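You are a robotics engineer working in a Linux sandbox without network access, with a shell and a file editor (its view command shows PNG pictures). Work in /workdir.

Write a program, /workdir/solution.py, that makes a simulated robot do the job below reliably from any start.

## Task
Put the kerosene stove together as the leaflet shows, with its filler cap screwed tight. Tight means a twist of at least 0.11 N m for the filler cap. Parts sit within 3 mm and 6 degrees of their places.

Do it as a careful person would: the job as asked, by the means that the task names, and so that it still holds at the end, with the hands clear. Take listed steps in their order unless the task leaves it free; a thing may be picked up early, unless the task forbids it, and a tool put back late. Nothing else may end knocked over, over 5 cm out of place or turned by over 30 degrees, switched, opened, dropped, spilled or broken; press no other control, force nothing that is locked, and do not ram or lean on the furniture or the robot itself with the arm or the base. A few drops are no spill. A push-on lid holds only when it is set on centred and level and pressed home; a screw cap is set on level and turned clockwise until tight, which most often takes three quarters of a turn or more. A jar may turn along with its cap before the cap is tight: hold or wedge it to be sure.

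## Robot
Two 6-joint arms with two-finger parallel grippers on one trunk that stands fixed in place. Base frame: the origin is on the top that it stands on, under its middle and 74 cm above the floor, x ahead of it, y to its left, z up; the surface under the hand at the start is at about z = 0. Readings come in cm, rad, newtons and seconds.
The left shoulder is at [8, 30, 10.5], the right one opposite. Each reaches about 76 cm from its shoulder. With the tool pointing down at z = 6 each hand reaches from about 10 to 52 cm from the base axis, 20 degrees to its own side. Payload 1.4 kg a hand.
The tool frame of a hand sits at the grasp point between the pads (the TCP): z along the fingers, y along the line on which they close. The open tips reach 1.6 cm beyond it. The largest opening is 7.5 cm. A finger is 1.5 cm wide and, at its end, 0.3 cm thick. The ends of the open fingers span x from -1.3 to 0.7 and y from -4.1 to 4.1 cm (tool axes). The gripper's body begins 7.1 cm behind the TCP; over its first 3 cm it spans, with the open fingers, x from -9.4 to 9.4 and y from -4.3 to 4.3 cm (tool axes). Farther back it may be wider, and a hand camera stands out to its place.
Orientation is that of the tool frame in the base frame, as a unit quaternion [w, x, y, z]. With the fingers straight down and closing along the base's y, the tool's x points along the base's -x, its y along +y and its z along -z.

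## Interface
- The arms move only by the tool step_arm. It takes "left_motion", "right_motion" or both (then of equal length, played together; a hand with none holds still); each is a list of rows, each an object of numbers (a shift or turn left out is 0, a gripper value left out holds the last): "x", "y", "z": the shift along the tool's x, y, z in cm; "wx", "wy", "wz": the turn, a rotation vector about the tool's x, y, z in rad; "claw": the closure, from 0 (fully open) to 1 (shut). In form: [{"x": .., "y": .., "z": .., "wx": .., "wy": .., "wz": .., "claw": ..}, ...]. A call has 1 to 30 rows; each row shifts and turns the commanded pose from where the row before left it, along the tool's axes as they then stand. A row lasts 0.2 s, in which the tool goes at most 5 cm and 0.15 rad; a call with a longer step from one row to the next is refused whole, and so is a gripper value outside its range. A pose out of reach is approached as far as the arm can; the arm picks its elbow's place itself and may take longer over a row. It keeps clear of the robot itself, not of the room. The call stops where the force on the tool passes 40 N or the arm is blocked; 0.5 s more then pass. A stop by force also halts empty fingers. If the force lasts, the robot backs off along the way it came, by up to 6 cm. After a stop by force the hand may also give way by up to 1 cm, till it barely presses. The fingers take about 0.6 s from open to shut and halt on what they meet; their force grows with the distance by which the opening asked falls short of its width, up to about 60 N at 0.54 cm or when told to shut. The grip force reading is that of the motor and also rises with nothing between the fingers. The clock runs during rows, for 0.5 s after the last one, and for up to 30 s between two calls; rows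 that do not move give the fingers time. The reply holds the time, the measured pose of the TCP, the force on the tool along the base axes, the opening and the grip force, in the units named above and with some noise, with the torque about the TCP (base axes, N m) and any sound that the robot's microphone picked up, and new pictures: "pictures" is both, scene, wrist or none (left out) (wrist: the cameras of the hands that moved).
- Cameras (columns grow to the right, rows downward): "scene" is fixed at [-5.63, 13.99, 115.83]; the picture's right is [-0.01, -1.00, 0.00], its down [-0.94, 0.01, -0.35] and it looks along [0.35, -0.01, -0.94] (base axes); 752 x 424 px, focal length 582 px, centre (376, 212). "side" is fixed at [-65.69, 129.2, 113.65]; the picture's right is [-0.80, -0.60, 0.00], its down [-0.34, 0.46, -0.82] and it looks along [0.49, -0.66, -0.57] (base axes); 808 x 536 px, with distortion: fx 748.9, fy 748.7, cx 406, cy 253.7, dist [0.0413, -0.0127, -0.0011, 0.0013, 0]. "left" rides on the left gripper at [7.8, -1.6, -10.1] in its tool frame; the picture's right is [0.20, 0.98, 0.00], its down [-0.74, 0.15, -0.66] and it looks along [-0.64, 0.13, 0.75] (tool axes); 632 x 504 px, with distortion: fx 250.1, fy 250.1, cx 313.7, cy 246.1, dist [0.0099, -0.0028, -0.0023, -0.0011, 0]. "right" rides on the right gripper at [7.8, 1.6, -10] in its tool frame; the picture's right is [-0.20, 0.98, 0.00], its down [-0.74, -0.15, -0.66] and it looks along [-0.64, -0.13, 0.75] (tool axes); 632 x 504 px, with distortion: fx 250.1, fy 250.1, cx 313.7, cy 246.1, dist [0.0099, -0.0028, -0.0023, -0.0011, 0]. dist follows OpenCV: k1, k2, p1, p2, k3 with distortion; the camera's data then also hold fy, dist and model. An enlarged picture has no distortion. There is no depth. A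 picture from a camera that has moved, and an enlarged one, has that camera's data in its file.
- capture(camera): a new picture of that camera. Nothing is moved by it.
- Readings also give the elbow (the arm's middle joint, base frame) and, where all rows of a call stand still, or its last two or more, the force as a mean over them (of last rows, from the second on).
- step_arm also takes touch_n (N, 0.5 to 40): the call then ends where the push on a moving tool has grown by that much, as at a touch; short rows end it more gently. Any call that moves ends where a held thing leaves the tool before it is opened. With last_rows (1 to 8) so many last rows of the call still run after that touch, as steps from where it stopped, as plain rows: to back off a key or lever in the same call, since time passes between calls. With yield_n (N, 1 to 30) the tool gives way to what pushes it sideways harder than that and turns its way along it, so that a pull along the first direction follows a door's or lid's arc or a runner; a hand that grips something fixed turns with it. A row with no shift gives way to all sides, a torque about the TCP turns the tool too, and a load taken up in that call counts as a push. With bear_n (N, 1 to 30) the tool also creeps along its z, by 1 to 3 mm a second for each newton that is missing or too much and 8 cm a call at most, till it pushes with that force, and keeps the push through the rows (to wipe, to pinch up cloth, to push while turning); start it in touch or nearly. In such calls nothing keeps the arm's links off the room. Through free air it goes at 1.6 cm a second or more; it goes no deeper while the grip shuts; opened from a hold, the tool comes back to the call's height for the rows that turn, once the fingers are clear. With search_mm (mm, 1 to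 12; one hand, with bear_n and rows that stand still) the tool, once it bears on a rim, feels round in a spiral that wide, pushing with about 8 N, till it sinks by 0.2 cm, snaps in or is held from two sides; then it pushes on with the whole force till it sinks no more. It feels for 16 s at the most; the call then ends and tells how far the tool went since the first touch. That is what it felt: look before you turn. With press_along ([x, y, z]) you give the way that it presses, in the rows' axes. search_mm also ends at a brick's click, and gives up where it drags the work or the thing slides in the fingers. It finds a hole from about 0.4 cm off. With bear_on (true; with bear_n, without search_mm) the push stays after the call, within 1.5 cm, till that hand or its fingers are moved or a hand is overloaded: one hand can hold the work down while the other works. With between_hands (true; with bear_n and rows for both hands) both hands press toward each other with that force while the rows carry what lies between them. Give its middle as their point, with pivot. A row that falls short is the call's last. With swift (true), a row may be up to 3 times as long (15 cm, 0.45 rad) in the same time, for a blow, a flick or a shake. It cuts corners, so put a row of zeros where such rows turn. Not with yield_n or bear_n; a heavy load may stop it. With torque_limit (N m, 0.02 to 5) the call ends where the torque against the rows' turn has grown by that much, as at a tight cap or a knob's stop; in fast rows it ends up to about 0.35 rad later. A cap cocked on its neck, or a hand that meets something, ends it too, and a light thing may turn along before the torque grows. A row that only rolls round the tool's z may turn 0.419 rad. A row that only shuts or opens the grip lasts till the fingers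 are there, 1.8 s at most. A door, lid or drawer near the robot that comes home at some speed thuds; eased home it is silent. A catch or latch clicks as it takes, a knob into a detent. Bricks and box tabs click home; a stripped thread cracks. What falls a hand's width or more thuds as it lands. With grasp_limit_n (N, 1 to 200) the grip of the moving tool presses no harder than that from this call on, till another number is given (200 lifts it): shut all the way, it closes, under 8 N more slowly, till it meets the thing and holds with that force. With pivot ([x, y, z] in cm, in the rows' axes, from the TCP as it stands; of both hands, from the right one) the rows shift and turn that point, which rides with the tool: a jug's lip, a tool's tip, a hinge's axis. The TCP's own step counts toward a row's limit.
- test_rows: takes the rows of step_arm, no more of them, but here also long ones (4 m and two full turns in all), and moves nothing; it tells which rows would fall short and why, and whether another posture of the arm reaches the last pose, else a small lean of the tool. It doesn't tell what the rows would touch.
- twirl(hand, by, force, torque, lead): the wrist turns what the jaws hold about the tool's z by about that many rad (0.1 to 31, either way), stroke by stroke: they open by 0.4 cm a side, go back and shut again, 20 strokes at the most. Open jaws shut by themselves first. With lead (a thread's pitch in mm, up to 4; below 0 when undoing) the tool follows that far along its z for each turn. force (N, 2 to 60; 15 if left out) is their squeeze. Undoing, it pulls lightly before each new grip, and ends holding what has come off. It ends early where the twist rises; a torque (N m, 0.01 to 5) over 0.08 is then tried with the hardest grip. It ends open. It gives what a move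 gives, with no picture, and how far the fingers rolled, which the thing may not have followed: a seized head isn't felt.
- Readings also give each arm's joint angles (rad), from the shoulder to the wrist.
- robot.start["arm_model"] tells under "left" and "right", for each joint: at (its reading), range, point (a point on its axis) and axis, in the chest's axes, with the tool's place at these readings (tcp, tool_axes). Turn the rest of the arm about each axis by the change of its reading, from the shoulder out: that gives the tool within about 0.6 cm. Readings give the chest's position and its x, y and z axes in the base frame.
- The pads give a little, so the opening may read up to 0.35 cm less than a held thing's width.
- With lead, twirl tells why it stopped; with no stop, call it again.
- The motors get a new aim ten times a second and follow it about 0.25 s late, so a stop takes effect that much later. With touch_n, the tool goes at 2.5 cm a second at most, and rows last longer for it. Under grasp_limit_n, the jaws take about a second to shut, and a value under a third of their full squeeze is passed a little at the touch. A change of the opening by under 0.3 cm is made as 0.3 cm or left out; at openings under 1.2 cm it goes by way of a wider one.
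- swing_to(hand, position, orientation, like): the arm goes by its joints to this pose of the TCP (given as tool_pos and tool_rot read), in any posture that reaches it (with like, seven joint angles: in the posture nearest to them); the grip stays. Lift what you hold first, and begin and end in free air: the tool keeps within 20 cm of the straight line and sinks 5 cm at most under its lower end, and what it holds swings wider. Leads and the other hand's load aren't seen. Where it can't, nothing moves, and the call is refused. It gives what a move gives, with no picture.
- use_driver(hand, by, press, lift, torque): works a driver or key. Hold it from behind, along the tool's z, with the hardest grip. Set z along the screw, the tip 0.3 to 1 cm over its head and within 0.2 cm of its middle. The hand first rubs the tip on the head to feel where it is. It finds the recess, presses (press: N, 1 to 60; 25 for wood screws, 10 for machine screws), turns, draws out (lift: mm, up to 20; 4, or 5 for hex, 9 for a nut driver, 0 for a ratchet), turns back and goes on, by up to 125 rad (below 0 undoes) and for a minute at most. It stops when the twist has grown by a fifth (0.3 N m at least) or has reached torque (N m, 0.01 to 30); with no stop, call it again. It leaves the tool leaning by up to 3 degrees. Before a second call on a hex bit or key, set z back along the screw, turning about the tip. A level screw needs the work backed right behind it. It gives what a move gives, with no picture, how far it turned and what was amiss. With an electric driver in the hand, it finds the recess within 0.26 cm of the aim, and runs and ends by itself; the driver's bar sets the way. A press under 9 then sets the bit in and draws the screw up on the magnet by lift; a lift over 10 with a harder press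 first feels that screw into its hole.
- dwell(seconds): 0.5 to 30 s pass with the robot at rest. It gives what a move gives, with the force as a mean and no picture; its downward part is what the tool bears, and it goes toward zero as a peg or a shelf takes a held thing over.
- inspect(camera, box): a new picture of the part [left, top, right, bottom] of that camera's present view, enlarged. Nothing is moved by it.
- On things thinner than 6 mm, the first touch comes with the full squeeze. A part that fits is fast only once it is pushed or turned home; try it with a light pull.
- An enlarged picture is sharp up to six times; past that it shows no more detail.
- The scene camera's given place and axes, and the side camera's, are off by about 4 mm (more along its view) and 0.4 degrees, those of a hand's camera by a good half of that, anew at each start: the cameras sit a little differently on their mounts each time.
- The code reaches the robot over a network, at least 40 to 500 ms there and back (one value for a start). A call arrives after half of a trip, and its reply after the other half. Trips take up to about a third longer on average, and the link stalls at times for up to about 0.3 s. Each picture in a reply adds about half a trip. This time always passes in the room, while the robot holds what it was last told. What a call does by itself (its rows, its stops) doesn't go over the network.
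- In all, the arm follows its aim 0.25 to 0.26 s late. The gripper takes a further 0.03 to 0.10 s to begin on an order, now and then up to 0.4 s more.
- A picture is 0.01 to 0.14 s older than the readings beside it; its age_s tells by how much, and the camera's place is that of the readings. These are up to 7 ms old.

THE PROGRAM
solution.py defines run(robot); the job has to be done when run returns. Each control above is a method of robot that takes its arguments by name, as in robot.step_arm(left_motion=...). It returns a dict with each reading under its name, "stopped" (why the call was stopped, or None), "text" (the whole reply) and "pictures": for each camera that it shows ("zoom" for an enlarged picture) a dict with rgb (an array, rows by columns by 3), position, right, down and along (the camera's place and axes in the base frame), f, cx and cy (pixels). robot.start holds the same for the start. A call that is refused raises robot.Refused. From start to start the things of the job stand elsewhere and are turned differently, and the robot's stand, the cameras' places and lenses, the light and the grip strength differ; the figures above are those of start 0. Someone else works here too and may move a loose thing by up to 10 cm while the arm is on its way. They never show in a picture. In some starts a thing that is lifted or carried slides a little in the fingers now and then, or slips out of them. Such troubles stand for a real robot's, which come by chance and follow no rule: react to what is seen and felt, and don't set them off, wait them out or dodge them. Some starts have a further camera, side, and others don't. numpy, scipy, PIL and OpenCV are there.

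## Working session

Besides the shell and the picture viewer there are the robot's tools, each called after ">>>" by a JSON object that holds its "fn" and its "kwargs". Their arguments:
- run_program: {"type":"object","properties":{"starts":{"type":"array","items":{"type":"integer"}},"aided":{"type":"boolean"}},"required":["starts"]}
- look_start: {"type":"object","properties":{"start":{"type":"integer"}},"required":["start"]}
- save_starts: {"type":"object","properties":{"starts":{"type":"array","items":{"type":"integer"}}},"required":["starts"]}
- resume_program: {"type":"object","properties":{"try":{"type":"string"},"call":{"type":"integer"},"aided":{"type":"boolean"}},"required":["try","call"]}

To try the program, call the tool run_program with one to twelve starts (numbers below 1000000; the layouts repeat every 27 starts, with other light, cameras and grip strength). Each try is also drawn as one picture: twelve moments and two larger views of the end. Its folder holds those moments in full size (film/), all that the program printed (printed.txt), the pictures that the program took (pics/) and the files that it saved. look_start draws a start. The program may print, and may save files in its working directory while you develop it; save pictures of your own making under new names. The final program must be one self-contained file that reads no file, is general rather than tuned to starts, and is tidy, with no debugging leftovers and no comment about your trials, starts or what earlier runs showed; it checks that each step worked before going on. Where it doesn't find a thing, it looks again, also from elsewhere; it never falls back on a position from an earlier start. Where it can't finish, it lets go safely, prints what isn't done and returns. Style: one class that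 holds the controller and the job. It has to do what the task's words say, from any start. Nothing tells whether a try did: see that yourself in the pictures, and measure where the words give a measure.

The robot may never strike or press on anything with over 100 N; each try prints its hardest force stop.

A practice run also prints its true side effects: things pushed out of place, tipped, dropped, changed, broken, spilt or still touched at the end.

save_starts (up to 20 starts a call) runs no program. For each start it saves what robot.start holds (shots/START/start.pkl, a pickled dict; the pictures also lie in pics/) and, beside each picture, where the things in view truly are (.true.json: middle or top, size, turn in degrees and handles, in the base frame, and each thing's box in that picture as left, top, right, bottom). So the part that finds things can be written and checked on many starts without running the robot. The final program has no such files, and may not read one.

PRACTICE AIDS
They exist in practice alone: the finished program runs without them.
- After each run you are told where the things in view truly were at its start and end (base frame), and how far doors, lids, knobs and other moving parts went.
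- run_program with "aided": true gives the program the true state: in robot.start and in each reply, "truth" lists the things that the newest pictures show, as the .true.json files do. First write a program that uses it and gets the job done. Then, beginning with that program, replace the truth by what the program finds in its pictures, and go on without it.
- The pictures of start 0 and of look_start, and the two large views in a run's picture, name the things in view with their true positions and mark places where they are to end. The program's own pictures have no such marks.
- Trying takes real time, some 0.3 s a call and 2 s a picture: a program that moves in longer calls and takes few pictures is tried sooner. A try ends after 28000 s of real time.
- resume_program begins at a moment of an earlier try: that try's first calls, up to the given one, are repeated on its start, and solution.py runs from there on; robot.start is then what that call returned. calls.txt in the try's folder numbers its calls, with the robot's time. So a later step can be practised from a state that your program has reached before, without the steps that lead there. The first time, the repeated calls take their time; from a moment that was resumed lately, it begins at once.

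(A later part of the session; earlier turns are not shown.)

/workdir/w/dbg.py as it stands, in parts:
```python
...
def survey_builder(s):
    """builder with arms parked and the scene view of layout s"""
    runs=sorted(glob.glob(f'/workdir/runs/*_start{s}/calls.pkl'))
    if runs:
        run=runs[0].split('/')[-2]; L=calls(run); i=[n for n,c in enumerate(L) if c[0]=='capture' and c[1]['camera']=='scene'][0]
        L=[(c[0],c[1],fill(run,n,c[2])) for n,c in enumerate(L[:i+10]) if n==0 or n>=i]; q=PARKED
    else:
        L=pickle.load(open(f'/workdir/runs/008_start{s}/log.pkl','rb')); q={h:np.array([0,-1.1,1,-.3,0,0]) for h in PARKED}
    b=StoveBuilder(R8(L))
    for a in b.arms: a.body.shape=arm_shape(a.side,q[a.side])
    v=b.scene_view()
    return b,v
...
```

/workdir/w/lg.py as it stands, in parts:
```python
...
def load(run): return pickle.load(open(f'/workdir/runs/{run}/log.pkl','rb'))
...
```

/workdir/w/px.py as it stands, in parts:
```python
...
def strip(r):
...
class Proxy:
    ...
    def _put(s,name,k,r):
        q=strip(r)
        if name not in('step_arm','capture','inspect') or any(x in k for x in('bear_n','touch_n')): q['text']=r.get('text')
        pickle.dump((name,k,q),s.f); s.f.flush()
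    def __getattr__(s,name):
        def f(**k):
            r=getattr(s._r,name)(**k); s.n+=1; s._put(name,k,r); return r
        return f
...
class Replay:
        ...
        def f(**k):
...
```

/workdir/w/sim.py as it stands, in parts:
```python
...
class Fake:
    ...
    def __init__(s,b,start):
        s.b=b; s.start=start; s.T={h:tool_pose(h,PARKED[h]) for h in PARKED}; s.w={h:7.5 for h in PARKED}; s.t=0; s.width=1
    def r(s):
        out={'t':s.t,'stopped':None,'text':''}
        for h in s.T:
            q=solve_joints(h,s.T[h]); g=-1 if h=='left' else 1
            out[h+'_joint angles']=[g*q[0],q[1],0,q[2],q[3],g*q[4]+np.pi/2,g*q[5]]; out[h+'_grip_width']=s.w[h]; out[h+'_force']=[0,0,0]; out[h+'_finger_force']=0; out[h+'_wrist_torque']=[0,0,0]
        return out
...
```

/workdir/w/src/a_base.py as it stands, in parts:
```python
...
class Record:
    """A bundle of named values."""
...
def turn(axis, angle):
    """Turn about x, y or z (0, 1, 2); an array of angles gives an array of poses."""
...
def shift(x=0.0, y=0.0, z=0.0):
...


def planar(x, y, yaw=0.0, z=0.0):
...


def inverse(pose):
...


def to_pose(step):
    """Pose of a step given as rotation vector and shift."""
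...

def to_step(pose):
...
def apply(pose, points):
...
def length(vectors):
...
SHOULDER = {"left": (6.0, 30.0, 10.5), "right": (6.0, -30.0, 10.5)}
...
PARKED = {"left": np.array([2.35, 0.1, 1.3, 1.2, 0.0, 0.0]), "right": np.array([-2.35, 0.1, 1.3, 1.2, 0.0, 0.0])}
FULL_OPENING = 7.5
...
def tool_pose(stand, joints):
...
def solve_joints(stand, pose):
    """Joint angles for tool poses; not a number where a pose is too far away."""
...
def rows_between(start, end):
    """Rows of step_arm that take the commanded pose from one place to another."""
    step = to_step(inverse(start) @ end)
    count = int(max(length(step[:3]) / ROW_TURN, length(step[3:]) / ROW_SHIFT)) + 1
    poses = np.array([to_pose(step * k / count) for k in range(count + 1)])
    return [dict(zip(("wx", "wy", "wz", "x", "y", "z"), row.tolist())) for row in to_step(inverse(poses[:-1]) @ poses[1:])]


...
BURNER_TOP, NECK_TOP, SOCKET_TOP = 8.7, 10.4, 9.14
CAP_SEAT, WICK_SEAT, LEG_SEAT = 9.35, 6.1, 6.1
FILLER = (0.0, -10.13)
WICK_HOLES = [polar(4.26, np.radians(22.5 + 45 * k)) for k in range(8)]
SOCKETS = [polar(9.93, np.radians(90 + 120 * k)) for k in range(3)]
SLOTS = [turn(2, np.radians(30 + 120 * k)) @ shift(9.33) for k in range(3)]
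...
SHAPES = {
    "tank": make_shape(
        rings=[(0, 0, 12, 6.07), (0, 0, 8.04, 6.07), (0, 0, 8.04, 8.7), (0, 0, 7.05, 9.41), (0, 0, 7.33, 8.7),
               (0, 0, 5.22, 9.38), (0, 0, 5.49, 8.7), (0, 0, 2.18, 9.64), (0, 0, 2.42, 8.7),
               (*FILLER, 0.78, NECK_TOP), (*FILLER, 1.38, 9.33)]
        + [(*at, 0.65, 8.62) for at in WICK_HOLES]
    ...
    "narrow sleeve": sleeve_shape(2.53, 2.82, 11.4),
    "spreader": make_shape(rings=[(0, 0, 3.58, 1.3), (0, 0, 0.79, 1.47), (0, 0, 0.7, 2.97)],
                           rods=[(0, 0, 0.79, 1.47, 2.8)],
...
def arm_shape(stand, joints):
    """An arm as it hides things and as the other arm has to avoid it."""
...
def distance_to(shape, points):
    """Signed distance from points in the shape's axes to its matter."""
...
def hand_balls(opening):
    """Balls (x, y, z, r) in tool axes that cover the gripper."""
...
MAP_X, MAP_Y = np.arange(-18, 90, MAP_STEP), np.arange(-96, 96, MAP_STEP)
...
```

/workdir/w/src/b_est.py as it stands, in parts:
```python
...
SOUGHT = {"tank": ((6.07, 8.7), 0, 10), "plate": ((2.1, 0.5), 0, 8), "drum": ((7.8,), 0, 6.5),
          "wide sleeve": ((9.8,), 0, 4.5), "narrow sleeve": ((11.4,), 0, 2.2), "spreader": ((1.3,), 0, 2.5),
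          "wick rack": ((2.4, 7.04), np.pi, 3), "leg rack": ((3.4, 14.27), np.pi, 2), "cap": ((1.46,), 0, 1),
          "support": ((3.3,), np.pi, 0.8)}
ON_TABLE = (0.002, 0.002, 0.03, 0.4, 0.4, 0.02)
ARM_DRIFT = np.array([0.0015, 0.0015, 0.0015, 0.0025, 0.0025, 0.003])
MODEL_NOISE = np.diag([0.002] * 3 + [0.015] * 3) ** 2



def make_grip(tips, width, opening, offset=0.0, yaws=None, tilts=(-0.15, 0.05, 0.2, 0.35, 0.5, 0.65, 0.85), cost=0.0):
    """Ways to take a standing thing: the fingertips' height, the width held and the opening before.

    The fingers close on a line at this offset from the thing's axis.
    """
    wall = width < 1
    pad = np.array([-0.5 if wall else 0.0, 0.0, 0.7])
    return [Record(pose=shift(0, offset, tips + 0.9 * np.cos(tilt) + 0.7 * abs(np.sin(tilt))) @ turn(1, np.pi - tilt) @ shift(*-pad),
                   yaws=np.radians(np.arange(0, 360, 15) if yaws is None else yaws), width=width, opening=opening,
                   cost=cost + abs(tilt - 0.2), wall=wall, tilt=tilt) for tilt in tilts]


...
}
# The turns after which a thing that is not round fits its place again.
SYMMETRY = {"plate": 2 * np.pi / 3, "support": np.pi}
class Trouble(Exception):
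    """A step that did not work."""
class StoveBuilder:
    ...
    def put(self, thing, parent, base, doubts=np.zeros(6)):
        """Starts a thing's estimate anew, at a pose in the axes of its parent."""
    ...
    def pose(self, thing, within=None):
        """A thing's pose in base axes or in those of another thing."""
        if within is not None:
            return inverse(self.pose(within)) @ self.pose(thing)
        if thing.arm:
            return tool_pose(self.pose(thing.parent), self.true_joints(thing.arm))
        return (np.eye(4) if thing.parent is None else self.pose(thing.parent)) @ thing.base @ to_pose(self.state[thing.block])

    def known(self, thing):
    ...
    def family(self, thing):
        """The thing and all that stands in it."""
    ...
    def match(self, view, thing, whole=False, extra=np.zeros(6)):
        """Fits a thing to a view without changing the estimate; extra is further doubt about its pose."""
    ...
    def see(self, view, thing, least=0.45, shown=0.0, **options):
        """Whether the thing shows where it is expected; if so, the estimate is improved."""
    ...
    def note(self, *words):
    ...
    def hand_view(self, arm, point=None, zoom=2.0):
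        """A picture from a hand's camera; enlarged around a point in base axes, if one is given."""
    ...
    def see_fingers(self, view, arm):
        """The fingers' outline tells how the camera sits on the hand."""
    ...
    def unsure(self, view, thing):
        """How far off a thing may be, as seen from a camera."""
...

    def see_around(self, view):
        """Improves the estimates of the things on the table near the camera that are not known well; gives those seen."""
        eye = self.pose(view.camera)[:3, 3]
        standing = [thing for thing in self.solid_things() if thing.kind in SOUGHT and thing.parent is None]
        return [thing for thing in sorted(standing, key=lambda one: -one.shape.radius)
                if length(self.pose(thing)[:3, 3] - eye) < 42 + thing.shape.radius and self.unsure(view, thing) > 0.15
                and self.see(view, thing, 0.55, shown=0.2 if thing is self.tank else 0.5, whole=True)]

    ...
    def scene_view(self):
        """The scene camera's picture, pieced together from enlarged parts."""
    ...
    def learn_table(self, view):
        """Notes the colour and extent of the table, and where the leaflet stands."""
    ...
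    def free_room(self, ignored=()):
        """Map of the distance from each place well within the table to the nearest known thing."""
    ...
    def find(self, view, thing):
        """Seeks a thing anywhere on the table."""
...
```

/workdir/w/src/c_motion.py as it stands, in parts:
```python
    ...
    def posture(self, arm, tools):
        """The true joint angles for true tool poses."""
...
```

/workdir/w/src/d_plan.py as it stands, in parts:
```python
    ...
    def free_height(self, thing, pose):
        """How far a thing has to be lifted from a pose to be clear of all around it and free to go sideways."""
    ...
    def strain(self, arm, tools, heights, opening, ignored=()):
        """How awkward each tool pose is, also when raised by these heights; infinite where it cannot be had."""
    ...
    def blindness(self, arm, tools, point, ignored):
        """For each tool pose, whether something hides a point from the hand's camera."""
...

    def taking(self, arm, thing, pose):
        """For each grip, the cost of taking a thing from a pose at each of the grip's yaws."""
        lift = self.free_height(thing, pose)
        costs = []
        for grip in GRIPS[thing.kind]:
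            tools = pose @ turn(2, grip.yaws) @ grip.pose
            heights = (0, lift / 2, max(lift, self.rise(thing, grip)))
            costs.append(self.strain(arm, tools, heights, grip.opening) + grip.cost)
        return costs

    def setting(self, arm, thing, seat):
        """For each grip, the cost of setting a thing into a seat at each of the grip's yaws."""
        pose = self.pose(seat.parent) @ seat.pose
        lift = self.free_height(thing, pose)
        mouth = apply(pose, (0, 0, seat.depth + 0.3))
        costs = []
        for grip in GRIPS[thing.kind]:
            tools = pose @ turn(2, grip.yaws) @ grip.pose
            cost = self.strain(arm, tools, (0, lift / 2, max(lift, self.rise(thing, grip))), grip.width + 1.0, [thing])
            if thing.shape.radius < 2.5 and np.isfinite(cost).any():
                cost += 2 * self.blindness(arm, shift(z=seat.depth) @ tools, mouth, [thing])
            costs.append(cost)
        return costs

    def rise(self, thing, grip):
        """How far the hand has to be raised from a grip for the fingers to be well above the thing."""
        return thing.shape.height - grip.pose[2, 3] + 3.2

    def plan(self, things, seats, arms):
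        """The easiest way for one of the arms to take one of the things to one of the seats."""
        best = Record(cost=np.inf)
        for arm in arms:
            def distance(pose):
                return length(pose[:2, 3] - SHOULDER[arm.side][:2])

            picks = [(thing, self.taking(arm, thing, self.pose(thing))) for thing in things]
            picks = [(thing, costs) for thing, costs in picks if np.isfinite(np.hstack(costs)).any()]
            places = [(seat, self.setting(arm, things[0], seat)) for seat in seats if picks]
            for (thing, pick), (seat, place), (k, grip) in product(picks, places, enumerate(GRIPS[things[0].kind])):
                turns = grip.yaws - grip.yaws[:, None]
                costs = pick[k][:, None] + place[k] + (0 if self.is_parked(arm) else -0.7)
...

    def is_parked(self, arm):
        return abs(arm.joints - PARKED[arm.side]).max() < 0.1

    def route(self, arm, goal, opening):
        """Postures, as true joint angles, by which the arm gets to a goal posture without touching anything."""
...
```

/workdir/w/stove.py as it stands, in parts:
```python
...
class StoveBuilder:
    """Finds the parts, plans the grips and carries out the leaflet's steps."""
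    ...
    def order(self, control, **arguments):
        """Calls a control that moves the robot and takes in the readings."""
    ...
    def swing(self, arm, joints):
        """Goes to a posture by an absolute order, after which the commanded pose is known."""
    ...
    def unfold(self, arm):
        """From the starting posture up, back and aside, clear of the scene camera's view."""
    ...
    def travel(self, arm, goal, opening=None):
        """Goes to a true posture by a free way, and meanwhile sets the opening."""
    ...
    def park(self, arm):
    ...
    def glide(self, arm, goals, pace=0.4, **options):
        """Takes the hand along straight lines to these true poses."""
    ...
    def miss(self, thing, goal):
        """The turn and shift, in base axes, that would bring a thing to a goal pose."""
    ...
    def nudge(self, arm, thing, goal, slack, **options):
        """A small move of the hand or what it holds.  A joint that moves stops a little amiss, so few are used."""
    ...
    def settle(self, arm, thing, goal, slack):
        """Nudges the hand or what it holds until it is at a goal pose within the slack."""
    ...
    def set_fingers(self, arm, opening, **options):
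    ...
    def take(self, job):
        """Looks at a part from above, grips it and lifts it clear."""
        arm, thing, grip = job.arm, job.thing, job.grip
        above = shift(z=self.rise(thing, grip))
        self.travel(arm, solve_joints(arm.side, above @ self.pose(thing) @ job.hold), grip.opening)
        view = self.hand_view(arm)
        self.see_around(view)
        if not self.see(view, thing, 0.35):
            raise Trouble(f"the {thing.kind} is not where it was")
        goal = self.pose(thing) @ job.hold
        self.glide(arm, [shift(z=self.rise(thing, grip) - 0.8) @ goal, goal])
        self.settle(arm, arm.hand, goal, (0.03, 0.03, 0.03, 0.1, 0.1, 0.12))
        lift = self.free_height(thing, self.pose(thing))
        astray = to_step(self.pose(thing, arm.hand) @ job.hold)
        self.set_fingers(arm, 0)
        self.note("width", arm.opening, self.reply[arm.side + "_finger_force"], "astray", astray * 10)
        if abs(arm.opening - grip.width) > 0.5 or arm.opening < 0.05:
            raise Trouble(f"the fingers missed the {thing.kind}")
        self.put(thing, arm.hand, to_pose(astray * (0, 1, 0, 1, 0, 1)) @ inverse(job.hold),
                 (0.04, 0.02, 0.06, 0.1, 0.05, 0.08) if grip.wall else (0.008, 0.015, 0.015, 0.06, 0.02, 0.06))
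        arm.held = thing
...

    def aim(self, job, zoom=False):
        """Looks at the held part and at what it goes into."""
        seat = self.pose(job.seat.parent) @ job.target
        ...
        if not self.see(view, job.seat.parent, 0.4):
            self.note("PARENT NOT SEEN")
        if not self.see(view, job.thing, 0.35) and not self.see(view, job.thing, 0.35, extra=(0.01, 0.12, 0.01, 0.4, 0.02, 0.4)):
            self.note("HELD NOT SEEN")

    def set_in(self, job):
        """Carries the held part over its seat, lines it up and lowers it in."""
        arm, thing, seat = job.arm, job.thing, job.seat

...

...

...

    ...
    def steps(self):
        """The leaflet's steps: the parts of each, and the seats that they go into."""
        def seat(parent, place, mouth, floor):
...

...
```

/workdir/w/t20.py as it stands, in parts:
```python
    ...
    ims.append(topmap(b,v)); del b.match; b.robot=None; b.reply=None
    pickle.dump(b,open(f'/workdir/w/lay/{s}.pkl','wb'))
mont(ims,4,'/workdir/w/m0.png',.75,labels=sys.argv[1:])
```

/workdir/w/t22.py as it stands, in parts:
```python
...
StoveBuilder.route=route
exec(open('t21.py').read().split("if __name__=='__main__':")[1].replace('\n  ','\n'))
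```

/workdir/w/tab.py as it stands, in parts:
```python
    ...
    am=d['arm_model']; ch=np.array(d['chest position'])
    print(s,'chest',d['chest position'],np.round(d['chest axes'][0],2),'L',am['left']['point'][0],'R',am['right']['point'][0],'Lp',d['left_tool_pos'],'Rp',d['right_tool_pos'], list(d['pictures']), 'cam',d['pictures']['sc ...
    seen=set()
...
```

```bash
cd /workdir/w; python3 - <<'EOF'
p='src/b_est.py'; s=open(p).read()
a=s.index('\n\n\n\ndef make_grip'); b=s.index('# The turns after which')
s=s[:a]+'''


def make_grips(kind, tips, width, opening, offsets=(0.0,), yaws=range(0, 360, 15), tilts=TILTS, cost=0.0):
    """Ways to take a standing thing: the fingertips' height, the width held and the opening before.

    The fingers close on a line at an offset from the thing's axis.  Each grip can be had at several yaws.
    """
    wall, yaws, balls, grips = width < 1, np.radians(yaws), hand_balls(opening), []
    for offset, tilt in product(offsets, tilts):
        pad = shift(0, offset, tips + 0.9 * np.cos(tilt) + 0.7 * abs(np.sin(tilt)))
        pose = pad @ turn(1, np.pi - tilt) @ shift(0.5 * wall, 0, -0.7)
        gaps = np.array([(distance_to(SHAPES[kind], apply(turn(2, yaw) @ pose, balls[:, :3])) - balls[:, 3]).min() for yaw in yaws])
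        if gaps.max() > 0.1:
            grips.append(Record(pose=pose, yaws=yaws, width=width, opening=opening, wall=wall, tilt=tilt,
                                cost=np.where(gaps > 0.1, cost + abs(tilt - 0.2), np.inf)))
    return grips


GRIPS = {
    "cap": make_grips("cap", 0.3, 3.1, 5.0, tilts=(0, 0.15, 0.3, 0.45, 0.6)),
    "wick tube": make_grips("wick tube", 3.9, 1.2, 2.6),
    "drum": make_grips("drum", 5.8, 0.3, 2.4, (7.66, -7.66)),
    "wide sleeve": make_grips("wide sleeve", 8.0, 0.3, 2.2, (5.78, -5.78)),
    "narrow sleeve": make_grips("narrow sleeve", 9.4, 5.64, 7.4)
    + make_grips("narrow sleeve", 9.9, 0.3, 2.0, (2.67, -2.67), cost=2),
    "spreader": make_grips("spreader", 1.6, 1.58, 3.4),
    "leg": make_grips("leg", 10.6, 1.4, 3.0) + make_grips("leg", 7.5, 1.4, 3.0),
    "plate": make_grips("plate", 0.15, 5.95, 7.5, (9.52, -9.52)),
    "support": make_grips("support", 1.5, 1.12, 3.0, yaws=(0, 180))
    + make_grips("support", 1.9, 4.3, 6.0, yaws=(90, 270), cost=1.5),
}
'''+s[b:]
s=s.replace("MODEL_NOISE = np.diag([0.002] * 3 + [0.015] * 3) ** 2\n","")
s=s.replace("ARM_DRIFT = ","MODEL_NOISE = np.diag([0.002] * 3 + [0.015] * 3) ** 2\nTILTS = (-0.15, 0.05, 0.2, 0.35, 0.5, 0.65, 0.85)\nARM_DRIFT = ",1)
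s=s.replace("MODEL_NOISE = np.diag([0.002] * 3 + [0.015] * 3) ** 2\n\n\ndef","\n\ndef")
s=s.replace('''        if within is not None:
            return inverse(self.pose(within)) @ self.pose(thing)
''','''        if within is not None:
            return inverse(self.pose(within)) @ self.pose(thing)
        if thing is None:
            return np.eye(4)
''').replace("return (np.eye(4) if thing.parent is None else self.pose(thing.parent)) @ thing.base","return self.pose(thing.parent) @ thing.base")
open(p,'w').write(s)

p='src/d_plan.py'; s=open(p).read()
a=s.index('    def taking(self'); b=s.index('    def is_parked(self')
s=s[:a]+'''    def taking(self, arm, thing, pose):
        """For each grip, the cost of taking a thing from a pose at each of the grip's yaws."""
        lift = self.free_height(thing, pose)
        return [self.strain(arm, pose @ turn(2, grip.yaws) @ grip.pose, (0, lift / 2, max(lift, self.rise(thing, grip))),
                            grip.opening, [thing]) + grip.cost for grip in GRIPS[thing.kind]]

    def setting(self, arm, thing, seat):
        """For each grip, the cost of setting a thing into a seat at each of the grip's yaws."""
        pose = self.pose(seat.parent) @ seat.pose
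        lift = self.free_height(thing, pose)
        mouth = apply(pose, (0, 0, seat.depth + 0.3))
        costs = []
        for grip in GRIPS[thing.kind]:
            tools = pose @ turn(2, grip.yaws) @ grip.pose
            cost = self.strain(arm, tools, (0, lift / 2, max(lift, self.rise(thing, grip))), grip.width + 1.0, [thing])
            if thing.shape.radius < 2.5 and np.isfinite(cost).any():
                cost += 2 * self.blindness(arm, shift(z=seat.depth) @ tools, mouth, [thing])
            if thing is self.cap:
                stroke = np.cumprod([np.isfinite(np.roll(cost, k)) for k in range(1, 9)], 0).sum(0)
                cost += np.where(stroke > 1, 8 / np.maximum(stroke, 1) + 2 * grip.tilt, np.inf)
            costs.append(cost)
        return costs

    def rise(self, thing, grip):
        """How far the hand has to be raised from a grip for the fingers to be well above the thing."""
        return thing.shape.height - grip.pose[2, 3] + 3.2

    def best_job(self, arm, thing, picks, seat, places):
        """The best grip for an arm to bring a thing to a seat, given the costs of taking and of setting."""
        best = Record(cost=np.inf)
        for grip, pick, place in zip(GRIPS[thing.kind], picks, places):
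            turns = grip.yaws - grip.yaws[:, None]
            costs = pick[:, None] + place + 0.7 * self.is_parked(arm)
            if thing.kind in SYMMETRY:
                costs[np.cos(2 * np.pi * turns / SYMMETRY[thing.kind]) < 0.999] = np.inf
            i, j = np.unravel_index(costs.argmin(), costs.shape)
            if costs[i, j] < best.cost:
                best = Record(cost=costs[i, j], arm=arm, thing=thing, seat=seat, grip=grip,
                              hold=turn(2, grip.yaws[i]) @ grip.pose, target=seat.pose @ turn(2, turns[i, j]))
        return best

    def spots(self, thing):
        """Seats on the free table where a thing can be put down for a new grip, the most promising first."""
        room = self.free_room(self.family(thing))[::10, ::10] - thing.shape.radius
        places = np.dstack(np.meshgrid(MAP_X[::10], MAP_Y[::10]))[room > 2]
        reaches = np.array([abs(length(places - arm.stand[:2, 3]) - 30) for arm in self.arms])
        awkward = 0.5 * reaches.max(0) + 0.5 * reaches.min(0) - np.minimum(room[room > 2], 7)
        for _ in range(min(len(places), 30)):
            place = places[awkward.argmin()]
            awkward += 8 * np.exp(-length(places - place) ** 2 / 40)
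            for yaw in np.arange(0, SYMMETRY.get(thing.kind, 0.1) - 0.01, np.pi / 3):
                yield Record(parent=None, pose=planar(*place, yaw), depth=0.0)

    def plan(self, things, seats):
        """The easiest job that brings one of the things to one of the seats, or else to a spot on the way there."""
        def distance(arm, pose):
            return length(pose[:2, 3] - arm.stand[:2, 3])

        def cheapest(jobs):
            return min(jobs, key=lambda job: job.cost)

        picks = [(arm, thing, self.taking(arm, thing, self.pose(thing))) for arm in self.arms for thing in things]
        places = [(arm, seat, self.setting(arm, things[0], seat)) for arm in self.arms for seat in seats]
        jobs = [Record(cost=np.inf)]
        for (arm, thing, pick), (other, seat, place) in product(picks, places):
            if arm is other:
                jobs.append(self.best_job(arm, thing, pick, seat, place))
                jobs[-1].cost += 0.06 * (distance(arm, self.pose(thing)) - min(distance(arm, self.pose(one)) for one in things))
                depths = [distance(arm, self.pose(one.parent) @ one.pose) for one in [seat] + seats]
                jobs[-1].cost += 0.15 * (max(depths) - depths[0]) * (len(seats) > 3)
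        if np.isfinite(cheapest(jobs).cost):
            return cheapest(jobs)
        for count, spot in enumerate(self.spots(things[0])):
            there = {arm: self.taking(arm, things[0], spot.pose) for arm in self.arms}
            job = cheapest(self.best_job(arm, thing, pick, spot, there[arm]) for arm, thing, pick in picks)
            job.cost += cheapest(self.best_job(arm, things[0], there[arm], seat, place) for arm, seat, place in places).cost
            jobs.append(job)
            if count > 8 and np.isfinite(cheapest(jobs).cost):
                return cheapest(jobs)
        raise Trouble(f"no way to take the {things[0].kind} to its place")

'''+s[b:]
open(p,'w').write(s)
EOF
cat > src/e_job.py <<'EOF'

    # ------------------------------------------------------------ handling parts

    def calibrate(self, arm):
        """Looks at the tank and at what stands around it from several sides to learn the arm's errors."""
        yaws = np.radians(np.arange(0, 360, 15))
        tools, costs = [], []
        for rank, landmark in enumerate((self.tank, self.plate, self.drum, self.wide, self.wick_rack)):
            if self.known(landmark) and landmark.parent is None:
                top = max(self.pose(member)[2, 3] + member.shape.height for member in self.family(landmark))
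                for tilt, away in product((0.3, 0.5, 0.7, 0.9), (9, 14, 20)):
                    tools.append(shift(*self.pose(landmark)[:2, 3], top) @ turn(2, yaws) @ turn(1, np.pi - tilt) @ shift(1, 0, -away))
                    costs.append(self.strain(arm, tools[-1], (0, -4), FULL_OPENING) + 3 * np.sqrt(rank))
        postures, costs = self.posture(arm, np.vstack(tools)), np.hstack(costs)
        sightings = 0
        for opening in (6.0, 4.0, 2.0) * 3:
            goal = postures[costs.argmin()]
            costs += 5 * np.exp(-length(np.nan_to_num(postures - goal)) ** 2 / 0.8)
            self.travel(arm, goal, opening)
            view = self.hand_view(arm)
            self.see_fingers(view, arm)
            sightings += bool(self.see_around(view, 0))
            if sightings == 3:
                arm.calibrated = True
                self.note("errors", self.state[arm.errors] * 100, self.state[arm.foot.block] * 10, self.state[arm.camera.block] * 10)
                return
        raise Trouble(f"the {arm.side} hand's camera does not see the things")

    def take(self, job):
        """Looks at a part from above, grips it and lifts it clear."""
        arm, thing, grip = job.arm, job.thing, job.grip
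        above = shift(z=self.rise(thing, grip))
        self.travel(arm, self.posture(arm, above @ self.pose(thing) @ job.hold), grip.opening)
        view = self.hand_view(arm)
        self.see_around(view)
        if not self.see(view, thing, 0.35):
            raise Trouble(f"the {thing.kind} is not where it was")
        goal = self.pose(thing) @ job.hold
        self.glide(arm, [shift(z=self.rise(thing, grip) - 0.8) @ goal, goal])
        self.settle(arm, arm.hand, goal, (0.03, 0.03, 0.03, 0.1, 0.1, 0.12))
        lift = self.free_height(thing, self.pose(thing))
        astray = to_step(self.pose(thing, arm.hand) @ job.hold)
        self.set_fingers(arm, 0)
        self.note("width", arm.opening, self.reply[arm.side + "_finger_force"], "astray", astray * 10)
        if abs(arm.opening - grip.width) > 0.5 or arm.opening < 0.05:
            raise Trouble(f"the fingers missed the {thing.kind}")
        self.put(thing, arm.hand, to_pose(astray * (0, 1, 0, 1, 0, 1)) @ inverse(job.hold),
                 (0.04, 0.02, 0.06, 0.1, 0.05, 0.08) if grip.wall else (0.008, 0.015, 0.015, 0.06, 0.02, 0.06))
        arm.held = thing
        self.glide(arm, [shift(z=lift + 0.5) @ self.pose(arm.hand)], free=False)
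        self.note("lifted", lift, self.pose(thing)[2, 3], self.reply[arm.side + "_force"], self.reply[arm.side + "_wrist_torque"])

    def aim(self, job, zoom=False):
        """Looks at the held part and at what it goes into."""
        seat = self.pose(job.seat.parent) @ job.target
        view = self.hand_view(job.arm, apply(seat, (0, 0, job.seat.depth + 1.5)) if zoom else None)
        if not self.see(view, job.thing, 0.35) and not self.see(view, job.thing, 0.35, extra=(0.01, 0.12, 0.01, 0.4, 0.02, 0.4)):
            self.note("HELD NOT SEEN")
        if job.seat.parent is None:
            self.see_around(view)
        elif not any([self.see(view, member, 0.45, shown=0.08) for member in self.family(self.tank)
                      if member.shape.radius > 2.5 or member.kind == "leg"]):
            self.note("PARENT NOT SEEN")

    def set_in(self, job):
        """Carries the held part over its seat, lines it up and lowers it in."""
        arm, thing, seat = job.arm, job.thing, job.seat

        def target(height):
            return shift(z=height) @ self.pose(seat.parent) @ job.target

        def tool(height):
            return target(height) @ self.pose(arm.hand, thing)

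        lift = max(self.free_height(thing, target(0)), seat.depth + 1.5)
        self.travel(arm, self.posture(arm, tool(lift)))
        self.aim(job)
        self.glide(arm, [tool(lift - 0.5), tool(seat.depth + 0.5)])
        small = thing.shape.radius < 2.5
        fine = 0.05 if small and thing is not self.cap else 0.1
        slack = np.array([0.015, 0.015, {"plate": 0.008, "support": 0.015}.get(thing.kind, 0.3), fine, fine, 0.25])
        for attempt in range(3 if seat.parent else 0):
            self.aim(job, small)
            self.settle(arm, thing, target(seat.depth + 0.4), slack)
            deep = max(seat.depth - 0.8, -0.2)
            self.nudge(arm, thing, target(deep), slack * (1.5, 1.5, 1, 1, 1, 0.6), free=False)
            self.note("dip", self.miss(thing, target(deep)) * 10, "F", self.reply[arm.side + "_force"])
            if thing is self.cap or self.miss(thing, target(seat.depth))[5] > 0.25:
                break
            self.glide(arm, [shift(z=0.5) @ self.pose(arm.hand)])
        if thing is not self.cap or not seat.parent:
            self.glide(arm, [tool(-0.3)], 0.3, free=False)
            self.note("down", self.miss(thing, target(0)) * 10, "F", self.reply[arm.side + "_force"])
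        if thing.kind in ("leg", "support", "spreader", "plate") and seat.parent:
            down = -self.pose(arm.hand)[2, :3]
            self.order("step_arm", **{arm.side + "_motion": [{}] * 10}, bear_n=12, press_along=down.tolist())
            arm.command, arm.in_step = arm.joints, False
            self.note("pressed", self.miss(thing, target(0)) * 10, "F", self.reply[arm.side + "_force"], self.reply["text"].split("chest axes")[-1][50:])

    def let_go(self, job):
        arm, thing = job.arm, job.thing
        self.set_fingers(arm, min(job.grip.width + 1.0, FULL_OPENING))
        arm.held = None
        self.put(thing, job.seat.parent, job.target, (0.02, 0.02, 0.02, 0.05, 0.05, 0.2) if job.seat.parent else ON_TABLE)
        self.glide(arm, [shift(z=self.rise(thing, job.grip)) @ self.pose(arm.hand)], free=False)
        if not arm.in_step:
            self.swing(arm, arm.joints)
        self.see(self.hand_view(arm), thing)
        self.note("seated", to_step(inverse(job.target) @ self.pose(thing, job.seat.parent)) * 10)

    def screw(self, job):
        """Turns the cap clockwise, stroke by stroke, until it resists."""
        arm, cap, grip = job.arm, self.cap, job.grip
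        height = self.pose(cap, self.tank)[2, 3]

        def tool(yaw, rise=0.0):
            return self.pose(self.tank) @ shift(*FILLER, height + rise) @ turn(2, yaw) @ grip.pose

        across = self.pose(arm.hand, self.tank)[:2, 1]
        start = np.arctan2(-across[0], across[1])
        offsets = np.radians(np.arange(0, 181, 10))
        usable = [np.cumprod(np.isfinite(self.strain(arm, tool(start + sign * offsets), (0,), grip.width + 1.0, [cap]))).sum()
                  for sign in (-1, 1)]
        low = start - offsets[max(usable[0] - 1, 1)]
        high = min(start + offsets[max(usable[1] - 1, 0)], low + np.pi)
        self.note("stroke", np.degrees([low, start, high]))
        turned, stops = 0, 0
        while turned < 20:
            for yaw in np.linspace(start, low, int((start - low) / 0.3) + 2)[1:]:
                try:
                    self.glide(arm, [tool(yaw, -0.2)], 0.5, free=False, torque_limit=0.25)
                except Trouble as trouble:
                    self.note("STOP", trouble)
                    stops += 1
                self.note("turn", turned + start - yaw, "miss", self.miss(arm.hand, tool(yaw)) * 10, "F", self.reply[arm.side + "_force"], "T", self.reply[arm.side + "_wrist_torque"], arm.opening)
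                if stops > 1:
                    return
            turned += start - low
            self.set_fingers(arm, grip.width + 1.2)
            arm.held = None
            self.put(cap, self.tank, shift(*FILLER, height), (0.03, 0.03, 0, 0.04, 0.04, 0.2))
            start = high
            self.glide(arm, [tool(yaw) for yaw in np.linspace(low, high, 12)[1:]], 0.85)
            view = self.hand_view(arm)
            self.see(view, self.tank)
            self.see(view, cap)
            height = self.pose(cap, self.tank)[2, 3]
            self.note("cap", to_step(shift(*np.negative(FILLER)) @ self.pose(cap, self.tank)), to_step(self.pose(self.tank)))
            self.settle(arm, arm.hand, tool(high), (0.02, 0.02, 0.2, 0.08, 0.08, 0.12))
            self.set_fingers(arm, 0)

    def survey(self):
        """Checks in the scene camera's picture that the loose things are where they were, and seeks the others."""
        view = self.scene_view()
        if self.table is None:
            self.learn_table(view)
        loose = [thing for thing in self.things if thing.kind in SOUGHT and (thing.parent is None or thing.base is None)]
        for thing in loose:
            if self.known(thing):
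                fit = self.match(view, thing, whole=True)
                self.note("  check", thing.kind, fit.share, fit.shown, fit.surprise)
                if fit.shown > 0.3 and (fit.share < 0.33 or fit.surprise > 40):
                    thing.base = None
        for thing in loose:
            if not self.known(thing):
                self.find(view, thing)
                self.note("  find", thing.kind, self.known(thing) and to_step(self.pose(thing)))

    def mount(self, things, seats):
        """Brings one of the things into one of the seats, or to a spot on the way there."""
        job = self.job = self.plan(things, seats)
        self.note("=====", job.thing.kind, job.arm.side, job.cost, "tilt", job.grip.tilt, "w", job.grip.width, "t", self.reply["t"], "" if job.seat.parent else f"RELAY {job.target[:2, 3]}")
        for arm in self.arms:
            if arm is not job.arm:
                self.park(arm)
        if not job.arm.calibrated:
            self.calibrate(job.arm)
            return
        self.take(job)
        self.set_in(job)
        if job.thing is self.cap and job.seat.parent:
            self.screw(job)
        self.let_go(job)
        if job.seat.parent:
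            job.thing.seat = job.seat

    def recover(self):
        for arm in self.arms:
            if not self.is_parked(arm):
                self.hand_view(arm)
                self.set_fingers(arm, min(arm.opening + 1.5, FULL_OPENING))
                if arm.held:
                    arm.held.parent = arm.held.base = None
                arm.held = None
                try:
                    self.glide(arm, [shift(z=4) @ self.pose(arm.hand)], free=False)
                except Trouble as trouble:
                    self.note("RAISE", trouble)
                self.swing(arm, arm.joints)
                self.hand_view(arm)
                self.park(arm)
        self.survey()

    # ------------------------------------------------------------ the job

    def leaflet_steps(self):
        """The leaflet's steps: the parts of each, and the seats that they go into."""
        def seat(parent, place, mouth, floor):
            return Record(parent=parent, pose=place @ shift(z=floor), depth=mouth - floor)

        middle = np.eye(4)
        return [([self.cap], [seat(self.tank, shift(*FILLER), NECK_TOP, CAP_SEAT)]),
                (self.wicks, [seat(self.tank, shift(*at), BURNER_TOP, WICK_SEAT) for at in WICK_HOLES]),
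                ([self.drum], [seat(self.tank, middle, 9.41, BURNER_TOP)]),
                ([self.wide], [seat(self.tank, middle, 9.38, BURNER_TOP)]),
                ([self.narrow], [seat(self.tank, middle, 9.64, BURNER_TOP)]),
                ([self.spreader], [seat(self.narrow, middle, 11.4, 10.4)]),
                (self.legs, [seat(self.tank, shift(*at), SOCKET_TOP, LEG_SEAT) for at in SOCKETS]),
                ([self.plate], [seat(self.tank, middle, LEG_SEAT + 14.9, LEG_SEAT + 13.45)]),
                (self.supports, [seat(self.plate, slot, 1.26, 0.5) for slot in SLOTS])]

    def build(self):
        for arm in self.arms:
            self.unfold(arm)
        self.survey()
        for parts, seats in self.steps:
            troubles = 0
            while troubles < 3:
                things = [part for part in parts if self.known(part) and part.seat is None]
                if not things or (parts is self.wicks and len(things) <= 5):
                    break
                try:
                    self.mount(things, [seat for seat in seats if all(part.seat is not seat for part in parts)])
                except Trouble as trouble:
                    print("TROUBLE", trouble)
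                    troubles += 1
                    self.recover()
EOF
python3 - <<'EOF'
p='src/b_est.py'; s=open(p).read()
s=s.replace("def see_around(self, view):","def see_around(self, view, unsure=0.15):").replace("self.unsure(view, thing) > 0.15","self.unsure(view, thing) > unsure")
open(p,'w').write(s)
p='src/a_base.py'; s=open(p).read()
s=s.replace("CAP_SEAT, WICK_SEAT, LEG_SEAT = 9.35, 6.1, 6.1","CAP_SEAT, WICK_SEAT, LEG_SEAT = 9.35, 6.22, 6.22")
open(p,'w').write(s)
p='px.py'; s=open(p).read()
s=s.replace("""        if name not in('step_arm','capture','inspect') or any(x in k for x in('bear_n','touch_n')): q['text']=r.get('text')
""","""        q['text']=r.get('text')
        odd=[l for l in (r.get('text') or '').split('\\n') if not l.startswith(('t:','left_','right_','chest')) and l.strip()]
        if odd and name not in('start','capture','inspect'): print(f'[{s.n}] TEXT',name,' | '.join(odd)[:400])
""")
open(p,'w').write(s)
for p in ('dbg.py',):
    s=open(p).read(); s=s.replace("arm_shape(a.side,","arm_shape(a.stand,"); open(p,'w').write(s)
s=open('sim.py').read(); s=s.replace("tool_pose(h,","tool_pose(shift(*SHOULDER[h]),").replace("solve_joints(h,","solve_joints(shift(*SHOULDER[h]),"); open('sim.py','w').write(s)
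EOF
cat > t21.py <<'EOF'
from dbg import *
def load_layout(s):
    b=pickle.load(open(f'/workdir/w/lay/{s}.pkl','rb'))
    for a in b.arms: a.joints=PARKED[a.side].copy(); a.body.shape=arm_shape(a.stand,a.joints); a.calibrated=True
    return b
def parked(b,x): x.joints=PARKED[x.side].copy(); x.body.shape=arm_shape(x.stand,x.joints)
if __name__=='__main__':
  for s in map(int,sys.argv[1:]):
    b=load_layout(s); t0=time.time(); out=[]; tr=0
    for things,seats in b.steps:
        things=list(things); seats=list(seats); o=things[0].kind[:4]+':'; n=0
        while things:
            n+=1
            try:
                if n>12: raise Trouble('loop')
                p=b.plan(things,seats)
                o+=' %s%.0f(%.1f)%s'%(p.arm.side[0],p.cost,p.grip.tilt,'' if p.seat.parent else '>'); a=p.arm; t1=time.time()
                for x in b.arms:
                    if x is not a: parked(b,x)
                try:
                    P=b.pose(p.thing); q=b.posture(a,shift(z=b.rise(p.thing,p.grip))@P@p.hold); b.route(a,q,p.grip.opening)
                    b.state[a.errors]=0; a.joints=b.posture(a,shift(z=b.free_height(p.thing,P)+.3)@P@p.hold)
                    b.put(p.thing,a.hand,inverse(p.hold)); a.held=p.thing
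                    T=b.pose(p.seat.parent)@p.target
                    b.route(a,b.posture(a,shift(z=max(p.seat.depth+1.5,b.free_height(p.thing,T)))@T@p.hold),p.grip.width)
                except Trouble as e: o+='NOWAY'+('h' if a.held else 'e')
                T=b.pose(p.seat.parent)@p.target; a.held=None; a.joints=b.posture(a,shift(z=b.rise(p.thing,p.grip))@T@p.hold); tr+=time.time()-t1
            except Trouble:
                p=Record(thing=things[0],seat=seats[0],target=seats[0].pose); o+=' NONE'
            b.put(p.thing,p.seat.parent,p.target)
            if p.seat.parent: things.remove(p.thing); seats.remove(p.seat)
        out.append(o)
    print(s,'%.0fs/%.0fs'%(time.time()-t0,tr),' '.join(out),flush=True)
EOF
python3 build.py; python3 -c "
from stove import *
print({k:[(g.tilt,int(np.isfinite(g.cost).sum())) for g in v] for k,v in GRIPS.items()})"
(python3 t20.py 0 1 2 3 4 5 6 7 8 9 >/dev/null; python3 t21.py 0 1 2 3 4 5 6 7 8 9 > o1.txt) & (python3 t20.py 10 11 12 13 14 15 19 20 21 23 > /dev/null; python3 t21.py 10 11 12 13 14 15 19 20 21 23 > o2.txt); wait; cat o1.txt o2.txt | sed 's/wick:.*drum/drum/'; grep -c "wick:[^d]*NO" o1.txt o2.txt
```

```text
{'cap': [(0, 24), (0.15, 24), (0.3, 24), (0.45, 24), (0.6, 24)], 'wick tube': [(-0.15, 24), (0.05, 24), (0.2, 24), (0.35, 24), (0.5, 24), (0.65, 24), (0.85, 24)], 'drum': [(-0.15, 24), (0.05, 24), (0.2, 24), (0.35, 24), (0.5, 24), (0.65, 24), (0.85, 24), (-0.15, 24), (0.05, 24), (0.2, 24), (0.35, 24), (0.5, 24), (0.65, 24), (0.85, 24)], 'wide sleeve': [(-0.15, 24), (0.05, 24), (0.2, 24), (0.35, 24), (0.5, 24), (0.65, 24), (0.85, 24), (-0.15, 24), (0.05, 24), (0.2, 24), (0.35, 24), (0.5, 24), (0.65, 24), (0.85, 24)], 'narrow sleeve': [(-0.15, 24), (0.05, 24), (0.2, 24), (0.35, 24), (0.5, 24), (0.65, 24), (0.85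, 24), (-0.15, 24), (0.05, 24), (0.2, 24), (0.35, 24), (0.5, 24), (0.65, 24), (-0.15, 24), (0.05, 24), (0.2, 24), (0.35, 24), (0.5, 24), (0.65, 24)], 'spreader': [(-0.15, 24), (0.05, 24), (0.2, 24), (0.35, 24), (0.5, 24), (0.65, 24), (0.85, 24)], 'leg': [(-0.15, 24), (0.05, 24), (0.2, 24), (0.35, 24), (0.5, 24), (0.65, 24), (0.85, 24), (-0.15, 24), (0.05, 24), (0.2, 24), (0.35, 24), (0.5, 24), (0.65, 24), (0.85, 24)], 'plate': [(-0.15, 24), (0.05, 24), (0.2, 24), (0.35, 24), (0.5, 24), (0.65, 24), (0.85, 24), (-0.15, 24), (0.05, 24), (0.2, 24), (0.35, 24), (0.5, 24), (0.65, 24), (0.85, 24)], 'support': [(-0.15, 2), (0.05, 2), (0.2, 2), (0.35, 2), (0.5, 2), (0.65, 2), (0.85, 2), (-0.15, 2), (0.05, 2), (0.2, 2), (0.35, 2), (0.5, 2), (0.65, 2), (0.85, 2)]}
0 14s/5s cap: l5(0.0) drum: l3(0.7) wide: r4(0.8) narr: l3(0.7) spre: l2(0.7) leg: l2(0.5) l3(0.5) l3(0.7) plat: l3(0.5) supp: l4(0.7) l4(0.7) l7(0.1)>NOWAYh l5(0.7)
1 12s/4s cap: l5(0.0) drum: l2(0.5) wide: r6(0.2)> l3(0.7) narr: l3(0.7) spre: l2(0.5) leg: l2(0.5) l3(0.5) l3(0.7) plat: l3(0.5) supp: l3(0.7) l4(0.7) l4(0.8)
2 14s/7s cap: r5(0.0) drum: r2(0.5) wide: r3(0.7) narr: r3(0.8) spre: r2(0.5) leg: r2(0.7) r3(0.7) r3(0.7) plat: r3(0.5) supp: r5(0.7) r6(0.7) l6(0.2)> r4(0.7)
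3 12s/4s cap: l5(0.0) drum: l3(0.7) wide: l3(0.8) narr: l3(0.8) spre: l2(0.7) leg: l2(0.5) l3(0.7) l3(0.7) plat: l3(0.5) supp: l3(0.7) l5(0.7) l7(0.2)> l5(0.7)
4 11s/4s cap: l5(0.0) drum: l3(0.5) wide: r4(0.8) narr: l3(0.8) spre: l2(0.5) leg: l3(0.5) l3(0.5) l5(0.5)NOWAYh plat: l3(0.5) supp: l3(0.7) l3(0.7) l5(0.7)
5 11s/4s cap: r5(0.0) drum: r2(0.5) wide: r3(0.7) narr: r3(0.7) spre: r3(0.5) leg: r2(0.5) r2(0.7) r3(0.7) plat: r3(0.5) supp: r4(0.7) r4(0.8) r6(0.7)
6 13s/5s cap: r5(0.1) drum: r3(0.7) wide: r3(0.8) narr: r3(0.8) spre: r3(0.7) leg: r3(0.7) r3(0.8) r3(0.8) plat: l4(0.7) supp: l3(0.7) r5(0.8) l8(0.2)> r6(0.7)
7 17s/6s cap: r5(0.1) drum: r2(0.5) wide: r3(0.8) narr: r5(0.2)> r2(0.7) spre: r2(0.5) leg: r2(0.7) r3(0.7) r3(0.8) plat: r3(0.5) supp: l6(0.2)> r3(0.7) l6(0.2)> r4(0.7) r8(-0.1)> r5(0.7)
8 14s/4s cap: l5(0.0) drum: l2(0.5) wide: r5(0.2)> l3(0.7) narr: l3(0.7) spre: l3(0.5) leg: l3(0.5) l3(0.5) l3(0.7) plat: l3(0.5) supp: l3(0.7) l3(0.7) l5(0.7)
9 9s/3s cap: l6(0.3) drum: l2(0.5) wide: l3(0.7) narr: l3(0.8) spre: l3(0.5) leg: l2(0.5) l3(0.7) l3(0.7) plat: l3(0.5) supp: l3(0.7) l5(0.7) l7(0.8)
10 14s/6s cap: r5(0.0) drum: r2(0.5) wide: r3(0.7) narr: r3(0.8) spre: r2(0.7) leg: r3(0.7) r3(0.8) r3(0.8) plat: r4(0.7) supp: r3(0.7) r3(0.7) l8(0.2)> r6(0.7)NOWAYe
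11 12s/4s cap: l5(0.0) drum: l3(0.7) wide: r4(0.8) narr: l3(0.8) spre: l2(0.7) leg: l2(0.5) l3(0.5) l3(0.7) plat: l3(0.5) supp: l4(0.7) l5(0.5) l3(0.8)
12 12s/4s cap: l5(0.1) drum: l2(0.5) wide: l3(0.8) narr: l5(0.2)> l2(0.7) spre: l3(0.5) leg: l2(0.5) l2(0.5) l3(0.7) plat: l3(0.5) supp: l4(0.7) l3(0.7) l4(0.8)
13 12s/4s cap: r5(0.1) drum: r3(0.7) wide: r3(0.7) narr: r3(0.8) spre: r3(0.7) leg: r3(0.8) r3(0.8) r3(0.8) plat: l5(0.7) supp: l4(0.7) l7(0.8) l8(0.2)> r6(0.7)
14 14s/5s cap: l5(0.0) drum: l3(0.7) wide: l3(0.7) narr: l3(0.8) spre: l3(0.8) leg: l2(0.5) l2(0.7) l3(0.7) plat: l3(0.5) supp: l4(0.7) l6(0.7) l12(0.2)> r7(0.8)
15 11s/3s cap: l5(0.0) drum: r3(0.7) wide: r3(0.8) narr: r5(0.2)> r3(0.8) spre: r3(0.7) leg: r3(0.8) l3(0.5) l3(0.7) plat: l3(0.5) supp: l4(0.7) l5(0.8) l5(0.7)
19 15s/4s cap: l5(0.1) drum: l3(0.7) wide: l3(0.7) narr: r4(0.8) spre: r3(0.7) leg: l3(0.7) l3(0.7) l3(0.7) plat: l4(0.7) supp: l3(0.7) l4(0.8) l6(0.8)
o1.txt:0
o2.txt:0Traceback (most recent call last):
  File "/workdir/w/t21.py", line 16, in <module>
    p=b.plan(things,seats)
  File "/workdir/w/stove.py", line 1279, in plan
    picks = [(arm, thing, self.taking(arm, thing, self.pose(thing))) for arm in self.arms for thing in things]
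                                                  ~~~~~~~~~^^^^^^^
  File "/workdir/w/stove.py", line 800, in pose
    return self.pose(thing.parent) @ thing.base @ to_pose(self.state[thing.block])
           ~~~~~~~~~~~~~~~~~~~~~~~~^~~~~~~~~~~~
ValueError: matmul: Input operand 1 does not have enough dimensions (has 0, gufunc core with signature (n?,k),(k,m?)->(n?,m?) requires 1)
```

```bash
cd /workdir/w; cat > t23.py <<'EOF'
from sim import *
from t21 import load_layout
for s in map(int,sys.argv[1:]):
    b=load_layout(s); b.robot=F=Fake(b,pickle.load(open(f'../shots/{s}/start.pkl','rb'))); b.reply=F.r()
    for a in b.arms: a.command=a.joints.copy(); a.way=a.joints[None]; a.calibrated=False
    b.see=lambda *a,**k: True; b.see_fingers=lambda *a: None; b.survey=lambda: None; b.unfold=lambda a: None
    tk=b.take
    def take(job): F.width=job.grip.width; tk(job)
    b.take=take; b.note=lambda *a: print(*a) if a[0] in('=====','stroke') else None
    b.build()
EOF
python3 t23.py 7 2>&1 | tail -32
cat > ../solution.py <<'EOF'
import sys,time,traceback; sys.path.insert(0,'/workdir/w')
from stove import *
from px import Proxy
np.set_printoptions(suppress=True,linewidth=200)
def run(robot):
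    so=sys.stdout; sys.stdout=open('log.txt','w')
    import shutil; shutil.copy('/workdir/w/stove.py','stove_used.py')
    b=StoveBuilder(Proxy(robot))
    try: b.build()
    except Exception: traceback.print_exc(file=sys.stdout); so.write('EXCEPTION\n')
    finally: print('cpu',time.process_time()); sys.stdout.flush(); sys.stdout=so
EOF
```

```text
===== cap right 4.5565198596901295 tilt 0.15 w 3.1 t 0 
===== cap right 3.8506509033157394 tilt 0.15 w 3.1 t 13.39999999999999 
stroke [  0.281 120.281 180.281]
===== wick tube right 2.2751373639850097 tilt 0.35 w 1.2 t 239.59999999999727 
===== wick tube right 2.3475979167478687 tilt 0.35 w 1.2 t 265.39999999999657 
===== wick tube right 2.3580265264424036 tilt 0.35 w 1.2 t 286.9999999999961 
===== drum right 2.312657266398386 tilt 0.35 w 0.3 t 308.1999999999955 
===== wide sleeve right 3.005953734377463 tilt 0.85 w 0.3 t 328.99999999999494 
===== narrow sleeve right 4.817473925472958 tilt 0.2 w 5.64 t 354.9999999999944 RELAY [ 9. -6.]
===== narrow sleeve right 2.4317403112944906 tilt 0.65 w 5.64 t 372.59999999999394 
===== spreader right 2.4974473648716913 tilt 0.5 w 1.58 t 389.9999999999935 
===== leg right 2.391081585850995 tilt 0.65 w 1.4 t 412.5999999999929 
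===== leg right 2.5627871366200097 tilt 0.65 w 1.4 t 435.9999999999922 
===== leg right 3.2083176738813695 tilt 0.85 w 1.4 t 461.79999999999166 
===== plate right 3.4100562709560895 tilt 0.5 w 5.95 t 485.399999999991 
===== support left 5.566749128171485 tilt 0.2 w 1.12 t 508.79999999999035 RELAY [12. -0.]
===== support left 5.566749128171485 tilt 0.2 w 1.12 t 526.9999999999924 RELAY [12. -0.]
===== support right 3.410262707295077 tilt 0.65 w 1.12 t 545.5999999999943 
===== support left 5.733034259685818 tilt 0.2 w 1.12 t 583.3999999999995 RELAY [12. -0.]
===== support right 3.691891223535377 tilt 0.65 w 1.12 t 614.0000000000031 
===== support right 8.357447909968066 tilt -0.15 w 1.12 t 651.6000000000082 RELAY [12. -9.]
===== support right 5.061786866076307 tilt 0.65 w 4.3 t 671.2000000000102 
```

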